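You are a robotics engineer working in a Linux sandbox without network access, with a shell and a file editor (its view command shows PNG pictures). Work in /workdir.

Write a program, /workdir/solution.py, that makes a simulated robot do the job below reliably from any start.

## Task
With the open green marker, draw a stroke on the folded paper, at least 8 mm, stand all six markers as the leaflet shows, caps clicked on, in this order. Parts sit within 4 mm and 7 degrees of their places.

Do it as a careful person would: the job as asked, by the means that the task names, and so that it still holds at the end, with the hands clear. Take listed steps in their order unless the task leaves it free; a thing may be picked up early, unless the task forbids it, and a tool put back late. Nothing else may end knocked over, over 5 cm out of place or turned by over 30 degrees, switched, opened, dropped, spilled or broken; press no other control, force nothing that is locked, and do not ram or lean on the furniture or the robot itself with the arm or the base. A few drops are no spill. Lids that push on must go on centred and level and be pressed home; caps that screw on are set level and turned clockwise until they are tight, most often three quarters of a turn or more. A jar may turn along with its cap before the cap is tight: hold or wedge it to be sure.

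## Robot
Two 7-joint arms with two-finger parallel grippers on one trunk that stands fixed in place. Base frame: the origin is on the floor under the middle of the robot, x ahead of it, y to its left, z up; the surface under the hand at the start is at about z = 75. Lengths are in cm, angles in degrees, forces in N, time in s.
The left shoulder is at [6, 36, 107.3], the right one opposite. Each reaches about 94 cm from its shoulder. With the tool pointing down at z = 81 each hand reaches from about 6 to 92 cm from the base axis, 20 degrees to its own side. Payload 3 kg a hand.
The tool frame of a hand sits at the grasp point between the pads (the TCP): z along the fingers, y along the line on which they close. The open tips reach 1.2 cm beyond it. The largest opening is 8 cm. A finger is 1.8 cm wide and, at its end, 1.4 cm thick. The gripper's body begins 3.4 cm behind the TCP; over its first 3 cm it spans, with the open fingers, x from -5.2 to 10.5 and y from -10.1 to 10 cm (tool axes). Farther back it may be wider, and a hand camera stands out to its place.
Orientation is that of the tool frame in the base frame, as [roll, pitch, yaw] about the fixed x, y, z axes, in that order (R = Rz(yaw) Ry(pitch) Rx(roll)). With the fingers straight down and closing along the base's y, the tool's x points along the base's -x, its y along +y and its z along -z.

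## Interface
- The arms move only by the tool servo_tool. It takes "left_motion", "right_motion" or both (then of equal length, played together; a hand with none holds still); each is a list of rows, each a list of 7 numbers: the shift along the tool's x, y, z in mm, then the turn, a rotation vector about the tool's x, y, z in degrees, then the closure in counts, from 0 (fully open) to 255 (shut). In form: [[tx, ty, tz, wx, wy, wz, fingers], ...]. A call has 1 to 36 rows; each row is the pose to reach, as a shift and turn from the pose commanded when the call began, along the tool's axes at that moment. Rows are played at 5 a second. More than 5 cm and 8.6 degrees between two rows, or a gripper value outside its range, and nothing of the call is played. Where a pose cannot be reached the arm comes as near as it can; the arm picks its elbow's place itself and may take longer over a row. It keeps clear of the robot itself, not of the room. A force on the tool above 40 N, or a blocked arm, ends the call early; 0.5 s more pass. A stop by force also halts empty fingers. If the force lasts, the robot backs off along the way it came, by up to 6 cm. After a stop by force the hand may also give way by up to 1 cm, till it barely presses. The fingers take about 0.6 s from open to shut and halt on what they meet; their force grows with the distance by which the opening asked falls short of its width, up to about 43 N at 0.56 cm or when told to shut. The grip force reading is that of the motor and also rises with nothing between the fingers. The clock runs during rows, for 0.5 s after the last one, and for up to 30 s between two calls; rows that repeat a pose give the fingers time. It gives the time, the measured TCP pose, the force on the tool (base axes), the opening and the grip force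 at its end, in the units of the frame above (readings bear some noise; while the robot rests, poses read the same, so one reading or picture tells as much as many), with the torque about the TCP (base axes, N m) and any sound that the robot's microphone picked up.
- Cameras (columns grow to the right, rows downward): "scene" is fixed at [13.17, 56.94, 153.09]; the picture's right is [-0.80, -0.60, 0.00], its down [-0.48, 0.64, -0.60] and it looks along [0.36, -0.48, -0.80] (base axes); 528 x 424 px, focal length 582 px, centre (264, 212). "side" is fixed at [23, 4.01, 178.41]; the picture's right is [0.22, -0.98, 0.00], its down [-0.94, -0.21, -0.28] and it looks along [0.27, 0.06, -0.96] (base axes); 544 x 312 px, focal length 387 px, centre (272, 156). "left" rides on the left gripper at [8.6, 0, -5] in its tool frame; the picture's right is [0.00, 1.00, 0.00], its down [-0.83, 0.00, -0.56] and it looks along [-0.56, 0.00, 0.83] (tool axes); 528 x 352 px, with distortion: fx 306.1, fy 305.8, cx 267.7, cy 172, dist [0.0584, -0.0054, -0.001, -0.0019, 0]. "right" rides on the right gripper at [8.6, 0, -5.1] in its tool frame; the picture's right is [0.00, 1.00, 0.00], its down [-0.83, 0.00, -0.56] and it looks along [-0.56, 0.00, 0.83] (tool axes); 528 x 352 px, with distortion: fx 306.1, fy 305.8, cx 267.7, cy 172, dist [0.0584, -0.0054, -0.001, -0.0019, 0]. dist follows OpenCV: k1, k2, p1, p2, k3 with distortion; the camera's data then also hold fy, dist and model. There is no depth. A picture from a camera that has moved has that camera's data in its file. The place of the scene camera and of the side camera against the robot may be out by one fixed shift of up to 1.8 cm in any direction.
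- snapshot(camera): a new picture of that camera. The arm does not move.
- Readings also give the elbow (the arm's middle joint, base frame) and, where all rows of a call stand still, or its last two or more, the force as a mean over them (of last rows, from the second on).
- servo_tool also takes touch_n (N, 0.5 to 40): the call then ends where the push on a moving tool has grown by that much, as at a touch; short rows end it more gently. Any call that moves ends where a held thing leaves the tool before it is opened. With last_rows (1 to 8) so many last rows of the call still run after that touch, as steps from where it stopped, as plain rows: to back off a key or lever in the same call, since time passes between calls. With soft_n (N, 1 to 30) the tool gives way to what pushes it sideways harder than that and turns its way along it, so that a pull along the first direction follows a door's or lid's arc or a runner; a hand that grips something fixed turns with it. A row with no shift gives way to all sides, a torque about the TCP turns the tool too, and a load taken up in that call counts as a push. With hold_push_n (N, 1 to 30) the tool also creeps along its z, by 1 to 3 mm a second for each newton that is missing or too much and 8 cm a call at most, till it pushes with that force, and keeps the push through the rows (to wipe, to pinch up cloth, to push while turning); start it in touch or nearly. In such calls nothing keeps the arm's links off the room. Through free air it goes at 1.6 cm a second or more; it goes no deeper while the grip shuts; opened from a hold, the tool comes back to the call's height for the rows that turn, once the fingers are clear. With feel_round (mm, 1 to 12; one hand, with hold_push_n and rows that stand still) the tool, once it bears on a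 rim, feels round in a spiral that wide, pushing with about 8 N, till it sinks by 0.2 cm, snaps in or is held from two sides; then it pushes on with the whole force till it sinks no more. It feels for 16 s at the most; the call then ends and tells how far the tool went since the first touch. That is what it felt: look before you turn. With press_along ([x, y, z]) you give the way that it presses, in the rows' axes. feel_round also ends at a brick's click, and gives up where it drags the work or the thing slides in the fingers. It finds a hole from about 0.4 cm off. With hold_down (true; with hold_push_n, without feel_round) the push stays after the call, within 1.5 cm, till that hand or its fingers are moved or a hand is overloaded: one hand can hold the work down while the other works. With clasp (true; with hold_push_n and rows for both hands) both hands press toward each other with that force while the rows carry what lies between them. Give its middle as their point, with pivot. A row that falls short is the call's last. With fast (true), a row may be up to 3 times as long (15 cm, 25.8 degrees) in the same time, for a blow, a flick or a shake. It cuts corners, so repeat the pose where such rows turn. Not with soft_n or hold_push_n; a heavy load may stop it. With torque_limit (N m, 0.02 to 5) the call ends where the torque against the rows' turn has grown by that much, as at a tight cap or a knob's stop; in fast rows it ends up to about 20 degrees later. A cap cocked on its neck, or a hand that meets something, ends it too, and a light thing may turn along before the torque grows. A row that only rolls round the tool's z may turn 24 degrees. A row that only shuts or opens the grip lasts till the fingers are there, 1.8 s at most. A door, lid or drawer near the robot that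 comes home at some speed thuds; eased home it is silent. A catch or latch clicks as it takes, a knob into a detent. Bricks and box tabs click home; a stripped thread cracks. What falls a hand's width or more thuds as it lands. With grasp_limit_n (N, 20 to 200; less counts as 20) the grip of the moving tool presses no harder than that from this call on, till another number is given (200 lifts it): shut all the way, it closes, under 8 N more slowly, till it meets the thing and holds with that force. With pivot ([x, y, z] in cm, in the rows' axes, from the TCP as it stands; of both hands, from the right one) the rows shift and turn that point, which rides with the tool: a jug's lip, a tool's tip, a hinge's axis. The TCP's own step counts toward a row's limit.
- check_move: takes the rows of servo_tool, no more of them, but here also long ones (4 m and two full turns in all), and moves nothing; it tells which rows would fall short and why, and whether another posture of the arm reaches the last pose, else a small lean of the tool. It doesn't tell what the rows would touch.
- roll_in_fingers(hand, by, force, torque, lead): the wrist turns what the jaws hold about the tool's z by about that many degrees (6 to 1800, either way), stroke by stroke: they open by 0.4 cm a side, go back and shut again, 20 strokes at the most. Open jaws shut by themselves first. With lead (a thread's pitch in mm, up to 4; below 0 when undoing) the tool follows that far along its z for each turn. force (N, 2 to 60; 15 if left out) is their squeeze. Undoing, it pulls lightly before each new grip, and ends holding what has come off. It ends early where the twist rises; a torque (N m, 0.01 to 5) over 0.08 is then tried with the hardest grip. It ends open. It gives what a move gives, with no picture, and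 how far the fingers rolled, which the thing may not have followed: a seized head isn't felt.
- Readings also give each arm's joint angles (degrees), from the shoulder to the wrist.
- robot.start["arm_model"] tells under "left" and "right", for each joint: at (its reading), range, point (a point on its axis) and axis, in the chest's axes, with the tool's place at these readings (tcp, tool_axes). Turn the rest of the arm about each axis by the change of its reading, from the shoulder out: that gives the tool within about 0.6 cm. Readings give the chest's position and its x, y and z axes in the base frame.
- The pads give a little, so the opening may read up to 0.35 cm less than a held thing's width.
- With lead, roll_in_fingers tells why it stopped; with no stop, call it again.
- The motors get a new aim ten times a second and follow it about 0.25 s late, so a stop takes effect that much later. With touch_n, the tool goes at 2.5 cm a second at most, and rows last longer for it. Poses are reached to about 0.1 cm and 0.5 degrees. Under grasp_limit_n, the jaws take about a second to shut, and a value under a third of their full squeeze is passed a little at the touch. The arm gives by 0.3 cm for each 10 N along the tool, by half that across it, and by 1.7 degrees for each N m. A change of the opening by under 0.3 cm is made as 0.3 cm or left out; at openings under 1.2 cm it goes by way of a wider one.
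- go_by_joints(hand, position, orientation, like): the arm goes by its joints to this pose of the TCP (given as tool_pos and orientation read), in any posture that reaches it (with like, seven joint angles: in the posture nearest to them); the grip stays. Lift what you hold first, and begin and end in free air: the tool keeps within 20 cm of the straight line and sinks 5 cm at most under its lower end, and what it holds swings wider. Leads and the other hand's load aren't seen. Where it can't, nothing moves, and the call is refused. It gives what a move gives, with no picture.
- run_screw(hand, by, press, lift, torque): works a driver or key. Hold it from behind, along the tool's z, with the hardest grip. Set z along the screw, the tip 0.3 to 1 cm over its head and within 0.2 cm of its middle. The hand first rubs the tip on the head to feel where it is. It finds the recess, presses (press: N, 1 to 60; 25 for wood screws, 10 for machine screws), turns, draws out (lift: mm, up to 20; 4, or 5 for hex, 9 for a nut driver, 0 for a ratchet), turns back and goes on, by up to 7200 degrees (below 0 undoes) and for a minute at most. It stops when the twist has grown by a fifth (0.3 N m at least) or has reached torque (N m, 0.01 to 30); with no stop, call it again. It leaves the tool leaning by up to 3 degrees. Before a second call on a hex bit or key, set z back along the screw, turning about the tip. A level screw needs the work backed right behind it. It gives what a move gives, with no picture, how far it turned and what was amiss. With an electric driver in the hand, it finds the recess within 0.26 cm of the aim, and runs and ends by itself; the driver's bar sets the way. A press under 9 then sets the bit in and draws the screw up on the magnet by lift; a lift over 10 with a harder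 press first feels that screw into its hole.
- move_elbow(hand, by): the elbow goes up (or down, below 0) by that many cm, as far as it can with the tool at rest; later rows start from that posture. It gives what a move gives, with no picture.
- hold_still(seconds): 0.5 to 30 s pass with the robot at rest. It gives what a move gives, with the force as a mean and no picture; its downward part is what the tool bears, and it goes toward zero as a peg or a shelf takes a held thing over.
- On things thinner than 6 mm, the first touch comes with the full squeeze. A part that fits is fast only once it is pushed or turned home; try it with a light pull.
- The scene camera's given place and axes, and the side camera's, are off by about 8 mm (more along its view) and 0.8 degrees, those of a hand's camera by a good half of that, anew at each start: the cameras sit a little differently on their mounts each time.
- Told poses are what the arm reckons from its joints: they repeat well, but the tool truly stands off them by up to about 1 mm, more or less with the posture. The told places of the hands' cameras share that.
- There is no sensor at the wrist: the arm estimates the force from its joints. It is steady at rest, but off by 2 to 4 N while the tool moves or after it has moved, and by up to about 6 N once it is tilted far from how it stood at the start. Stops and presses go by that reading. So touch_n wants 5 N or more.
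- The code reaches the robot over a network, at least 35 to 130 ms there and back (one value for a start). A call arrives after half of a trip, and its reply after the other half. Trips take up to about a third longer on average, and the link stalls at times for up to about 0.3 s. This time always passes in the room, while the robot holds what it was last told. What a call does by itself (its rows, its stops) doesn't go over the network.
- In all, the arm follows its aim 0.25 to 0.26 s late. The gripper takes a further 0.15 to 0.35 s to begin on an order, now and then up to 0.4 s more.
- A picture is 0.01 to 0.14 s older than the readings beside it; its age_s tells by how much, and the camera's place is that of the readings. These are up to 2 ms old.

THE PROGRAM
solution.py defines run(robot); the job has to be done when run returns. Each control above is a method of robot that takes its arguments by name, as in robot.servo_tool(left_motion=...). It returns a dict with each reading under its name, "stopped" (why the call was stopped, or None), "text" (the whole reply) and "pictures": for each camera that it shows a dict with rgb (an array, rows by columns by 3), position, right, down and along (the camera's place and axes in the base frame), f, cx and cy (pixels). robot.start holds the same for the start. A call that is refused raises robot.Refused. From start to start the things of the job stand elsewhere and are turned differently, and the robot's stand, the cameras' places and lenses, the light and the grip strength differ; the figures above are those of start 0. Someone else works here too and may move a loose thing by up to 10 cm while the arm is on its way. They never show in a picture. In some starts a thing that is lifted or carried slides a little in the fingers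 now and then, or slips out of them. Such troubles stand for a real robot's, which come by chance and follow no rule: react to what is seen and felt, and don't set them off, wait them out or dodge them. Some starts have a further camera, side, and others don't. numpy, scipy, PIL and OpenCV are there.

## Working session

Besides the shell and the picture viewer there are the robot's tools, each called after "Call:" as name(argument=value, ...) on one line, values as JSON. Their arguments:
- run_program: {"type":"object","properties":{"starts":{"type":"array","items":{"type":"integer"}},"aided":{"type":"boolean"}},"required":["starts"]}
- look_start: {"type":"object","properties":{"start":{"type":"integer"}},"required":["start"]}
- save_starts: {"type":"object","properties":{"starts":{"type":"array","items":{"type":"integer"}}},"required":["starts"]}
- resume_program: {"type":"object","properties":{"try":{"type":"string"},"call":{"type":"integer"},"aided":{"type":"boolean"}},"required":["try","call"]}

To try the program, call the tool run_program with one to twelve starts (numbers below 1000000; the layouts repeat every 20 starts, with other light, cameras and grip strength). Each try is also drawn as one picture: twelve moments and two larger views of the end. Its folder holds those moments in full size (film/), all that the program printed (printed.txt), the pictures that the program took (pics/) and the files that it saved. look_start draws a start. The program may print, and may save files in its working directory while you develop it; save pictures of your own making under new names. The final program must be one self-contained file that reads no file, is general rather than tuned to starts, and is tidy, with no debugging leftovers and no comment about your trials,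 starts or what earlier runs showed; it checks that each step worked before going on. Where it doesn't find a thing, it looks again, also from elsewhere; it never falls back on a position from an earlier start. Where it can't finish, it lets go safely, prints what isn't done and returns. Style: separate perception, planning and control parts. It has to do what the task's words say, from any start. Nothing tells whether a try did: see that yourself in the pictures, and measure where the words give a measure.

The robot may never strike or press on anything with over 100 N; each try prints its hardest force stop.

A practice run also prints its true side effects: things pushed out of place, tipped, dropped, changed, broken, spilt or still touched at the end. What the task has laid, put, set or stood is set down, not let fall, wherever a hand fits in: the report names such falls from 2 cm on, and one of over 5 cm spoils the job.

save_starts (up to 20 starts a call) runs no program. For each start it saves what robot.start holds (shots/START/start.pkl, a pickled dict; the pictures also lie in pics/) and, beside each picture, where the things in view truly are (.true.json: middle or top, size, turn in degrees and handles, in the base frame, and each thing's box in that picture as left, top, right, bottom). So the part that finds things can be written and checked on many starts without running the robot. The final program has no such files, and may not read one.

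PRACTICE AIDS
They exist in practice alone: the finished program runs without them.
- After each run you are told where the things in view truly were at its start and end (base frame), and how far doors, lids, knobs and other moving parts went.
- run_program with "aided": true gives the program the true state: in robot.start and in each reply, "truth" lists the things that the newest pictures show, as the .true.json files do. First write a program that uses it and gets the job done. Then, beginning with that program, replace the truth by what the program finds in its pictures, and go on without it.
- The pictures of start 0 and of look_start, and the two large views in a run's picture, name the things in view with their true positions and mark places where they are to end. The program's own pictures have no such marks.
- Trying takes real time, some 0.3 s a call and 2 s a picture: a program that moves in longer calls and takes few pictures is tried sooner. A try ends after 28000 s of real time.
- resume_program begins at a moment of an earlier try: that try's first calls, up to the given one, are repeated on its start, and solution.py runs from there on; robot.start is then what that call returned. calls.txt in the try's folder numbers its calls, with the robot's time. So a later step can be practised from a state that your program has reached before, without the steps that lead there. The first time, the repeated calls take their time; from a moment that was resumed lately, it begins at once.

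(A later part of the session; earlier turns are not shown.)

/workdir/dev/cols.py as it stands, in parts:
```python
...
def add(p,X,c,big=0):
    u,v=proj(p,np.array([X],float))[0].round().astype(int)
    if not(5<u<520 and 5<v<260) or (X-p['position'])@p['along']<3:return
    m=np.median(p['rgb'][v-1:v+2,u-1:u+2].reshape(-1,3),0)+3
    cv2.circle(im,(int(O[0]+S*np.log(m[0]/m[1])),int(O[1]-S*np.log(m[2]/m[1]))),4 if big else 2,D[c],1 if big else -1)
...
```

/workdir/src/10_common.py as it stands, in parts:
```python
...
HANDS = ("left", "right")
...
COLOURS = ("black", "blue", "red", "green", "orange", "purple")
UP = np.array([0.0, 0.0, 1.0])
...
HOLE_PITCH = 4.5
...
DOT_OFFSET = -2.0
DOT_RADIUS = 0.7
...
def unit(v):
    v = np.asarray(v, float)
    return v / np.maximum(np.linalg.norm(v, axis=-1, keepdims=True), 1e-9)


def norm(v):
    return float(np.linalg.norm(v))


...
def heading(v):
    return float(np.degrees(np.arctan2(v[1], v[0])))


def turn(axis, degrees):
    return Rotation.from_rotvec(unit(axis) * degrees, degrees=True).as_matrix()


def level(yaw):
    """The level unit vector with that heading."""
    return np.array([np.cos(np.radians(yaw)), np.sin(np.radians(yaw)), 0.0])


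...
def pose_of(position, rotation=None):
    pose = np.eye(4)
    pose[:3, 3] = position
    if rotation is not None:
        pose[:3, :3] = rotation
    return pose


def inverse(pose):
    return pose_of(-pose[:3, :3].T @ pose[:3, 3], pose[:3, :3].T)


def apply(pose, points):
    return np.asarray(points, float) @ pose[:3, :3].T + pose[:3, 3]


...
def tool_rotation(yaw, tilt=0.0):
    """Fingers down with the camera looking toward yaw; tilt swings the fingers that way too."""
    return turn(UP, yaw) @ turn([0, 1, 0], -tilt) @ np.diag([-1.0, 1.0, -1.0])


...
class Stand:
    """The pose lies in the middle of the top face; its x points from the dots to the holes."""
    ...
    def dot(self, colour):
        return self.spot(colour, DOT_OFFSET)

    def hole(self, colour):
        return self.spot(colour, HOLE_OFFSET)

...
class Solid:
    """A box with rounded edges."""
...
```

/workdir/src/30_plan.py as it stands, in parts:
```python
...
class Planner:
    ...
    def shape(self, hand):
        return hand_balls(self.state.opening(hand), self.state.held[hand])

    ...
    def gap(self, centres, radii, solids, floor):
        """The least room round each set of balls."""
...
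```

View /tmp/a.png

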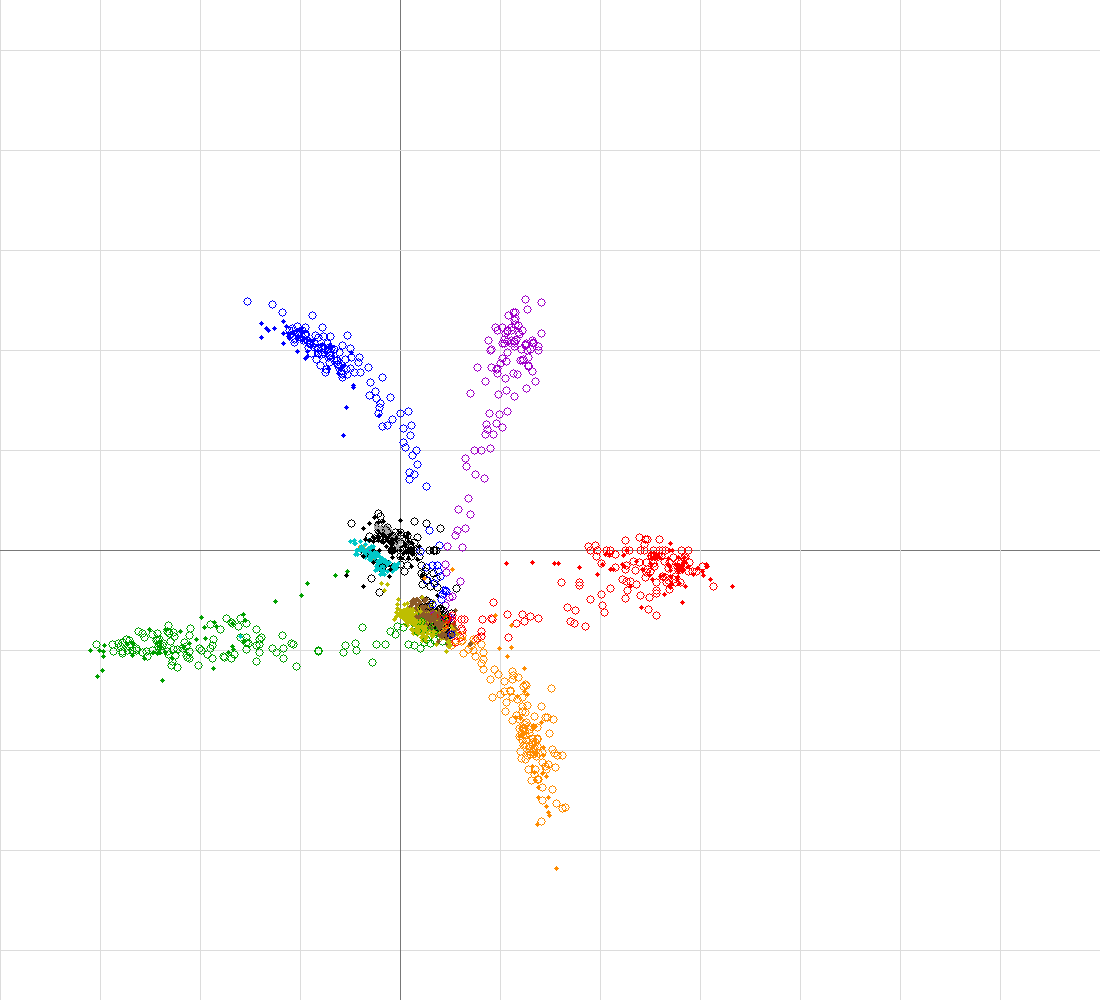

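```bash
cd /workdir; cat > src/20_see.py <<'E'
# ======================================================================================
# Perception
# ======================================================================================

# Colours as (log red/green, log blue/green), and the share of that at which a pixel begins to count.
CHROMA = {"blue": ((-0.45, 1.03), 0.25), "red": ((1.3, -0.08), 0.25), "green": ((-1.2, -0.47), 0.23),
          "orange": ((0.65, -1.0), 0.46), "purple": ((0.57, 1.05), 0.2)}
WOOD = np.array([0.18, -0.36])


def ramp(value, low, high):
    return np.clip((value - low) / (high - low), 0, 1)


def chroma_of(rgb):
    logs = np.log(rgb + 3)
    return logs[..., [0, 2]] - logs[..., 1:2]


@dataclass
class Camera:
    """A hand camera: its told place on the tool, the error of that place, and its colour cast."""
    mount: np.ndarray
    fix: np.ndarray = field(default_factory=lambda: np.eye(4))
    cast: np.ndarray = field(default_factory=lambda: np.zeros(2))

    def tool_for_view(self, target, distance, yaw, slant):
        """The tool pose that looks at the target toward yaw, slanted from straight down."""
        along = self.mount[:3, 2]
        rotation = tool_rotation(yaw, slant - np.degrees(np.arctan2(-along[0], along[2])))
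        return pose_of(target - rotation @ (distance * along + self.mount[:3, 3]), rotation)


def told_pose(data):
    axes = np.column_stack([data["right"], data["down"], data["along"]])
    return pose_of(data["position"], Rotation.from_matrix(axes).as_matrix())


def hand_outline(tool, opening):
    """The fingers and the palm, as far as they hide things from a camera."""
    found = [Solid(tool @ pose_of([0, 0, -7.8]), np.array([2.2, 10.3, 4.2]), 0.15)]
    for side in (-1, 1):
        found.append(Solid(tool @ pose_of([0, side * (opening / 2 + 0.8), 0.1]), np.array([0.9, 0.7, 1.0]), 0.14))
        found.append(Solid(tool @ pose_of([0, side * (opening / 2 + 1.8), -2.3]), np.array([1.1, 0.9, 1.4]), 0.14))
    return found


class Picture:
    def __init__(self, data, camera, opening):
        self.camera = camera
        self.told = told_pose(data)
        self.opening = opening
        self.rgb = np.asarray(data["rgb"], np.float32)
        self.focal = np.array([data["f"], data.get("fy", data["f"])])
        self.middle = np.array([data["cx"], data["cy"]])
        self.lens = np.array(data.get("dist", np.zeros(5)), float)

    @property
    def pose(self):
        return self.told @ self.camera.fix

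    @property
    def eye(self):
        return self.pose[:3, 3]

    @property
    def tool(self):
        return self.told @ inverse(self.camera.mount)

    def project(self, points, pose=None):
        local = apply(inverse(self.pose if pose is None else pose), points)
        flat = np.clip(local[..., :2] / np.maximum(local[..., 2:], 1e-3), -2, 2)
        x, y = flat[..., 0], flat[..., 1]
        k1, k2, p1, p2, k3 = self.lens
        r2 = x * x + y * y
        gain = 1 + r2 * (k1 + r2 * (k2 + r2 * k3))
        bent = np.stack([x * gain + 2 * p1 * x * y + p2 * (r2 + 2 * x * x),
                         y * gain + p1 * (r2 + 2 * y * y) + 2 * p2 * x * y], -1)
        return bent * self.focal + self.middle

    def on_level(self, pixels, height):
        matrix = np.array([[self.focal[0], 0, self.middle[0]], [0, self.focal[1], self.middle[1]], [0, 0, 1]])
        flat = cv2.undistortPoints(np.array(pixels, float).reshape(-1, 1, 2), matrix, self.lens)[:, 0]
        rays = np.column_stack([flat, np.ones(len(flat))]) @ self.pose[:3, :3].T
        return self.eye + rays * (height - self.eye[2]) / np.minimum(rays[:, 2:], -1e-3)

    def scale(self, point):
        """Pixels to a cm at that point."""
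        return self.focal[0] / max(2.0, (point - self.eye) @ self.pose[:3, 2])

    def read(self, pixels):
        flat = np.asarray(pixels, np.float32).reshape(len(pixels), -1, 2)
        found = cv2.remap(self.rgb, flat, None, cv2.INTER_LINEAR, borderMode=cv2.BORDER_REPLICATE)
        return found.reshape(np.shape(pixels)[:-1] + (3,))

    def shows(self, points, solids=(), border=4):
        pixels = self.project(points)
        inside = ((pixels > border) & (pixels < np.array(self.rgb.shape[1::-1]) - border)).all(-1)
        return inside & in_sight(self.eye, points, hand_outline(self.tool, self.opening) + list(solids))

    def likeness(self, rgb, colour):
        """From 0 to 1: how much these pixel values look like a colour other than black."""
        ideal, onset = CHROMA[colour]
        chroma = chroma_of(rgb) - self.camera.cast
        along = chroma @ unit(ideal)
        off = np.abs(chroma @ unit([-ideal[1], ideal[0]])) / np.maximum(along, 0.05)
        return ramp(along / norm(ideal), onset, onset + 0.18) * ramp(off, 0.55, 0.38)


def in_sight(eye, points, solids):
    """Which points no solid hides from the eye."""
    free = np.ones(np.shape(points)[:-1], bool)
    for solid in solids:
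        origin = (eye - solid.pose[:3, 3]) @ solid.pose[:3, :3]
        way = (points - eye) @ solid.pose[:3, :3] + 1e-9
        half = solid.half + solid.radius
        a, b = (-half - origin) / way, (half - origin) / way
        enter, leave = np.minimum(a, b).max(-1), np.maximum(a, b).min(-1)
        free &= (enter > leave) | (enter > 1) | (leave < 0)
    return free


def find_edges(picture, pixels, normals, colour, reach):
    """Where a coloured area ends along each outward normal: offsets in pixels, and their weights."""
    steps = np.arange(-2 * int(reach + 6), 2 * int(reach + 6) + 1) / 2
    line = pixels[:, None] + steps[:, None] * normals[:, None]
    across = (normals[:, ::-1] * [1, -1])[:, None]
    rgb = np.mean([picture.read(line + k * across) for k in (-1.2, 0, 1.2)], axis=0)
    slope = np.linalg.norm(gaussian_filter1d(rgb, 2.0, axis=1, order=1), axis=-1)
    calm = uniform_filter1d(rgb, 5, axis=1)
    inner, outer = np.roll(calm, 5, axis=1), np.roll(calm, -5, axis=1)
    if colour == "black":
        dark, light = inner.mean(-1) + 3, outer.mean(-1) + 3
        usual = np.percentile(dark[:, np.abs(steps + 2) <= 2], 60)
        sign = ramp(light / dark, 1.12, 1.7) * ramp(dark / usual, 1.9, 1.3)
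    else:
        sign = np.clip(picture.likeness(inner, colour) - picture.likeness(outer, colour), 0, 1)
    before, after = np.roll(slope, 1, axis=1), np.roll(slope, -1, axis=1)
    peak = (slope >= before) & (slope > after) & (np.abs(steps) <= reach)
    worth = peak * sign * np.sqrt(np.minimum(1, 6 * slope / (calm.mean(-1) + 6)))
    best = np.arange(len(pixels)), np.argmax(worth * np.exp(-0.7 * (steps / reach) ** 2), axis=1)
    nudge = 0.25 * (after[best] - before[best]) / np.maximum(2 * slope[best] - before[best] - after[best], 1e-6)
    weights = np.where(worth[best] > 0.2, worth[best], 0)
    return np.where(weights > 0, steps[best[1]] + nudge, 0), weights


def blobs(mask, least=6):
    """The middles and areas of the connected patches of a mask."""
    _, _, stats, middles = cv2.connectedComponentsWithStats(mask.astype(np.uint8))
    keep = 1 + np.flatnonzero(stats[1:, cv2.CC_STAT_AREA] >= least)
    return middles[keep], stats[keep, cv2.CC_STAT_AREA]


def circle(count):
    return np.array([level(a) for a in np.arange(count) * 360 / count])


# ---- The stand, and the cameras' true places ----

def spot_stand(picture, height):
    """A first place of the stand, from a row of coloured dots on wood with holes on one side."""
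    soft = cv2.GaussianBlur(picture.rgb, (0, 0), 0.8)
    names, spots = [], []
    for colour in CHROMA:
        for pixel, area in zip(*blobs(picture.likeness(soft, colour) > 0.6)):
            spot = picture.on_level(pixel, height)[0]
            rim = picture.project(spot + DOT_RADIUS * circle(12)).astype(np.float32)
            round_it = np.median(chroma_of(picture.read(picture.project(spot + 1.2 * circle(12)))), axis=0)
            if 0.4 < area / max(cv2.contourArea(rim), 1) < 1.9 and norm(round_it - picture.camera.cast - WOOD) < 0.27:
                names.append(colour)
                spots.append(spot)
    spots, best = np.array(spots), {}
    for a, b in itertools.combinations(spots, 2):
        count = round(norm(b - a) / HOLE_PITCH)
        if count in (4, 5) and abs(norm(b - a) / count / HOLE_PITCH - 1) < 0.1:
            gaps = np.linalg.norm(spots - (a + np.arange(count + 1)[:, None, None] * (b - a) / count), axis=-1)
            row = {names[gap.argmin()]: k for k, gap in enumerate(gaps) if gap.min() < 0.7}
            if len(row) > len(best):
                best, first, pitch = row, a, (b - a) / count
    if len(best) < len(CHROMA):
        return None
    options = []
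    for black in set(range(max(best.values()) - 5, 6)) - set(best.values()):
        slots = {**best, "black": black}
        for sense in (-1, 1):
            pose = pose_of(first + pitch * np.mean(list(slots.values())), turn(UP, heading(sense * pitch) + 90))
            options.append(Stand(pose, tuple(sorted(slots, key=slots.get)[::sense])))
    return max(options, key=lambda stand: wood_share(picture, stand))


def wood_share(picture, stand):
    spots = apply(stand.pose, [[x, y, 0] for x in (-2.5, 0, 2.5) for y in (-13, -9, -4.5, 0, 4.5, 9, 13)])
    chroma = chroma_of(picture.read(picture.project(spots)))
    alike = np.exp(-(np.linalg.norm(chroma - np.median(chroma[1:6], axis=0), axis=1) / 0.1) ** 2).mean()
    holes = picture.read(picture.project([stand.hole(c) for c in stand.order]))
    return alike - np.median(holes) / np.median(picture.read(picture.project(spots[1:6])))


def sight_dots(picture, stand, solids=(), slack=0.5):
    """The pixel in the middle of each dot that shows whole, within `slack` of where it is expected."""
    found, drift, ring = {}, [], circle(32)
    ticks = np.arange(-slack - DOT_RADIUS, slack + DOT_RADIUS, 0.1)
    patch = np.array([[x, y, 0] for x in ticks for y in ticks])
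    for colour in list(CHROMA) + ["black"]:
        spot = stand.dot(colour)
        if colour != "black":
            mass = picture.likeness(picture.read(picture.project(spot + patch)), colour)
            if not 80 < mass.sum() < 260:
                continue
            spot = spot + mass @ patch / mass.sum()
        elif drift:
            spot = spot + np.median(drift, axis=0)
        if not picture.shows(spot + DOT_RADIUS * ring, solids).all():
            continue
        design = np.column_stack([ring[:, :2], np.ones(len(ring))])
        for reach in (0.4, 0.2, 0.12):
            pixels = picture.project(spot + DOT_RADIUS * ring)
            outward = (picture.project(spot + (DOT_RADIUS + 0.01) * ring) - pixels) / 0.01
            offsets, weights = find_edges(picture, pixels, unit(outward), colour, 1.5 + reach * picture.scale(spot))
            offsets, trust = offsets / np.linalg.norm(outward, axis=1), weights
            for _ in range(4):
                change = np.linalg.lstsq(design * trust[:, None], offsets * trust, rcond=None)[0]
                rest = offsets - design @ change
                trust = weights / (1 + (rest / 0.04) ** 2)
            spot = spot + [change[0], change[1], 0]
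        if np.mean((weights > 0) & (np.abs(rest) < 0.07)) > 0.75 and abs(change[2]) < 0.1:
            found[colour] = picture.project(spot)
            drift.append(spot - stand.dot(colour))
    return found


def nudged(stand, change):
    return replace(stand, pose=pose_of(stand.pose[:3, 3] + change[:3], turn(UP, stand.yaw + change[3])))


def small_pose(change):
    return pose_of(change[:3], Rotation.from_rotvec(change[3:], degrees=True).as_matrix())


def dot_errors(stand, picture, dots, pose=None):
    """How far the dots are seen from where they should be, in cm across the line of sight."""
    errors = picture.project([stand.dot(c) for c in dots], pose) - np.array(list(dots.values()))
    return errors.ravel() / picture.scale(stand.pose[:3, 3])


def calibrate(stand, sightings):
    """Fits a camera's true place and the stand to dots seen from many sides.

    Returns the camera's fix, the stand and the remaining error.
    """
    def errors(x):
        moved, fix = nudged(stand, x[:4]), small_pose(x[4:])
        return np.concatenate([dot_errors(moved, p, dots, p.told @ fix) for p, dots in sightings] + [0.08 * x[4:]])
    fit = least_squares(errors, np.zeros(10), loss="soft_l1", f_scale=0.1)
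    return small_pose(fit.x[4:]), nudged(stand, fit.x[:4]), float(np.sqrt(np.mean(fit.fun[:-6] ** 2)))


def colour_cast(pictures, stand):
    spots = apply(stand.pose, [[x, y, 0] for x in (-2.6, -1.8, -1.0) for y in (-9, -4.5, 0, 4.5, 9)])
    seen = np.vstack([p.read(p.project(spots))[p.shows(spots)] for p in pictures])
    return np.median(chroma_of(seen), axis=0) - WOOD
E
cat > dev/lib.py <<'E'
import glob,pickle,sys,time
from PIL import Image
for _f in sorted(glob.glob('/workdir/src/*.py')): exec(compile(open(_f).read(),_f,'exec'))
np.set_printoptions(precision=2,suppress=True,linewidth=200)
def load(f):
    L=pickle.load(open(f,'rb'));cams={}
    for h in HANDS:
        M=np.mean([inverse(d['tool'])@told_pose(d['pic']) for d in L if d['cam']==h],0)
        cams[h]=Camera(pose_of(M[:3,3],Rotation.from_matrix(M[:3,:3]).as_matrix()))
    for d in L:d['P']=Picture(d['pic'],cams[d['cam']],d['opening'])
    return L,cams
def cal(L,cams,v=0):
    S={}
    for h in HANDS:
        st=spot_stand([d for d in L if d['cam']==h][0]['P'],80.1)
        ds=[d for d in L if d['cam']==h and d['name'][:3] in('cal','ove')]
        s=[(d['P'],sight_dots(d['P'],st,slack=1.8)) for d in ds]
        cams[h].fix,st,e=calibrate(st,[x for x in s if len(x[1])>=3]);cams[h].cast=colour_cast([d['P'] for d in ds],st)
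        n=[len(x[1]) for x in s]
        s=[(d['P'],sight_dots(d['P'],st)) for d in ds]
        cams[h].fix,st,e=calibrate(st,[x for x in s if len(x[1])>=3]);S[h]=st
        if v:print(h,st.order==COLOURS,''.join(map(str,n)),''.join(str(len(x[1])) for x in s),'err %.3f'%e,st.pose[:3,3]-L[0]['truth']['marker stand']['centre']-[0,0,2.1],round(st.yaw,2),cams[h].fix[:3,3],Rotation.from_matrix(cams[h].fix[:3,:3]).as_rotvec(degrees=True),cams[h].cast)
    return S
E
cat > dev/t1.py <<'E'
from lib import *
for f in sorted(glob.glob('runs/00[45]*/log.pkl')):
    L,cams=load(f);print(f);S=cal(L,cams,1)
    if 't11' in f or 't16' in f:
      for d in L:
        st=S[d['cam']];dots=sight_dots(d['P'],st)
        if len(dots)>=4:
            r=least_squares(lambda x:dot_errors(nudged(st,x),d['P'],dots),np.zeros(4));print('   ',d['cam'],d['name'],len(dots),r.x,'%.3f'%r.fun.std(),colour_cast([d['P']],st))
E
python3 dev/t1.py
```

```text
runs/004_start11/log.pkl
left False 66656566 66666666 err 0.011 [-3.99 -0.02  0.01] -179.88 [-0.16 -0.16 -0.27] [-0.31  0.27  0.01] [-0.05  0.03]
right False 55555555 55555555 err 0.015 [-3.99 -4.5  -0.  ] -179.88 [-0.07 -0.2  -0.38] [-0.08 -0.31 -0.12] [-0.01  0.04]
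    left over 6 [-0.02  0.01  0.03  0.01] 0.002 [-0.04  0.02]
    left leaflet 6 [-0.   -0.01 -0.01 -0.01] 0.004 [-0.04  0.02]
    left cal 0 45 6 [-0.    0.02 -0.    0.02] 0.004 [-0.07  0.04]
    left cal -60 35 6 [-0.01  0.01  0.   -0.06] 0.003 [-0.05  0.02]
    left cal -110 20 6 [-0.01 -0.02 -0.   -0.04] 0.002 [-0.06  0.04]
    left cal 50 25 6 [ 0.01 -0.   -0.01 -0.03] 0.002 [-0.04  0.03]
    left cal 100 5 6 [0.02 0.   0.   0.02] 0.003 [-0.05  0.07]
    left cal 170 -20 6 [-0.01 -0.01  0.01 -0.  ] 0.004 [-0.04  0.03]
    left cal 180 -50 6 [0.01 0.   0.01 0.07] 0.004 [-0.04  0.02]
    right over 5 [-0.02  0.    0.04 -0.04] 0.010 [-0.01  0.02]
    right cal 0 45 5 [-0.    0.02 -0.02  0.04] 0.003 [-0.02  0.03]
    right cal -60 35 5 [ 0.01  0.   -0.01  0.02] 0.003 [-0.02  0.02]
    right cal -110 20 5 [ 0.   -0.01 -0.03 -0.04] 0.004 [-0.03  0.06]
    right cal 50 25 5 [0.02 0.   0.01 0.  ] 0.002 [-0.03  0.05]
    right cal 100 5 5 [-0.02 -0.01 -0.   -0.01] 0.002 [-0.01  0.07]
    right cal 170 -20 5 [-0.02  0.02  0.   -0.01] 0.005 [-0.    0.04]
    right cal 180 -50 5 [ 0.   -0.01  0.02  0.04] 0.004 [ 0.01 -0.  ]
runs/005_start14/log.pkl
left False 555446556 666666666 err 0.010 [-4.03 -0.04 -0.05] -179.88 [ 0.28 -0.1   0.57] [-0.41  0.59  0.12] [ 0.04 -0.05]Traceback (most recent call last):
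  File "/workdir/dev/t1.py", line 3, in <module>
    L,cams=load(f);print(f);S=cal(L,cams,1)
                              ~~~^^^^^^^^^^
  File "/workdir/dev/lib.py", line 17, in cal
    s=[(d['P'],sight_dots(d['P'],st,slack=1.8)) for d in ds]
               ~~~~~~~~~~^^^^^^^^^^^^^^^^^^^^^
  File "/workdir/src/20_see.py", line 205, in sight_dots
    spot = stand.dot(colour)
           ^^^^^^^^^
AttributeError: 'NoneType' object has no attribute 'dot'
```

```bash
cd /workdir; python3 - <<'E'
import re
s=open('src/20_see.py').read()
a=s.index('def wood_share');b=s.index('def sight_dots')
s=s[:a]+'''def wood_share(picture, stand):
    """How much of the supposed top face looks like the wood between the dots."""
    def look(rows):
        spots = apply(stand.pose, [[x, y, 0] for x in rows for y in (-13, -9, -4.5, 0, 4.5, 9, 13)])
        return picture.read(picture.project(spots))
    wood = np.median(look([DOT_OFFSET]), axis=0)
    alike = np.linalg.norm(chroma_of(look([DOT_OFFSET, 0.5, 2.8])) - chroma_of(wood), axis=1) < 0.12
    dark = [stand.hole(c) for c in stand.order] + [stand.dot("black")] * 3
    ring = picture.read(picture.project(np.array(dark)[:, None] + 1.5 * circle(12)))
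    sunk = picture.read(picture.project(dark)).mean(-1) < 0.7 * np.percentile(ring.mean(-1), 30, axis=1)
    return alike.mean() + sunk.mean()


'''+s[b:]
open('src/20_see.py','w').write(s)
E
cat > dev/t0.py <<'E'
from lib import *
for f in sorted(glob.glob('runs/00[45]*/log.pkl')):
    L,cams=load(f)
    for d in L:
        if d['name'] in('over','leaflet'):
            st=spot_stand(d['P'],80.1);print(f,d['cam'],st and (st.order==COLOURS,st.pose[:3,3]-L[0]['truth']['marker stand']['centre']))
            if st is None:
                p=d['P'];soft = cv2.GaussianBlur(p.rgb, (0, 0), 0.8)
                Image.fromarray(np.hstack([p.rgb*1.3,np.dstack([p.likeness(soft,'orange')+p.likeness(soft,'red'),p.likeness(soft,'green')+p.likeness(soft,'orange'),p.likeness(soft,'blue')+p.likeness(soft,'purple')])*255]).clip(0,255).astype('uint8')).save('/tmp/a.png')
E
python3 dev/t0.py
```

```text
runs/004_start11/log.pkl left (False, array([-2.14, -0.  ,  2.1 ]))
runs/004_start11/log.pkl left (False, array([-1.96,  0.  ,  2.1 ]))
runs/004_start11/log.pkl right (False, array([-1.95,  0.29,  2.1 ]))
runs/005_start14/log.pkl left (False, array([-2.16, -0.82,  2.1 ]))
runs/005_start14/log.pkl left (False, array([-2.27, -0.82,  2.1 ]))
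runs/005_start14/log.pkl right None
runs/005_start16/log.pkl left None
runs/005_start16/log.pkl left (False, array([-2.1 , -0.02,  2.1 ]))
runs/005_start16/log.pkl right (False, array([-2.56,  0.31,  2.1 ]))
runs/005_start18/log.pkl left (False, array([-2.11, -0.06,  2.1 ]))
runs/005_start18/log.pkl left (False, array([-2.15,  0.  ,  2.1 ]))
runs/005_start18/log.pkl right (False, array([-1.54,  0.36,  2.1 ]))
runs/005_start5/log.pkl left (False, array([-1.68,  0.45,  2.1 ]))
runs/005_start5/log.pkl left (False, array([-1.68,  0.34,  2.1 ]))
runs/005_start5/log.pkl right (False, array([-2.33, -0.43,  2.1 ]))
runs/005_start9/log.pkl left (False, array([-1.86, -0.5 ,  2.1 ]))
runs/005_start9/log.pkl left (False, array([-2.28, -0.59,  2.1 ]))
runs/005_start9/log.pkl right (False, array([-1.82, -0.04,  2.1 ]))
```

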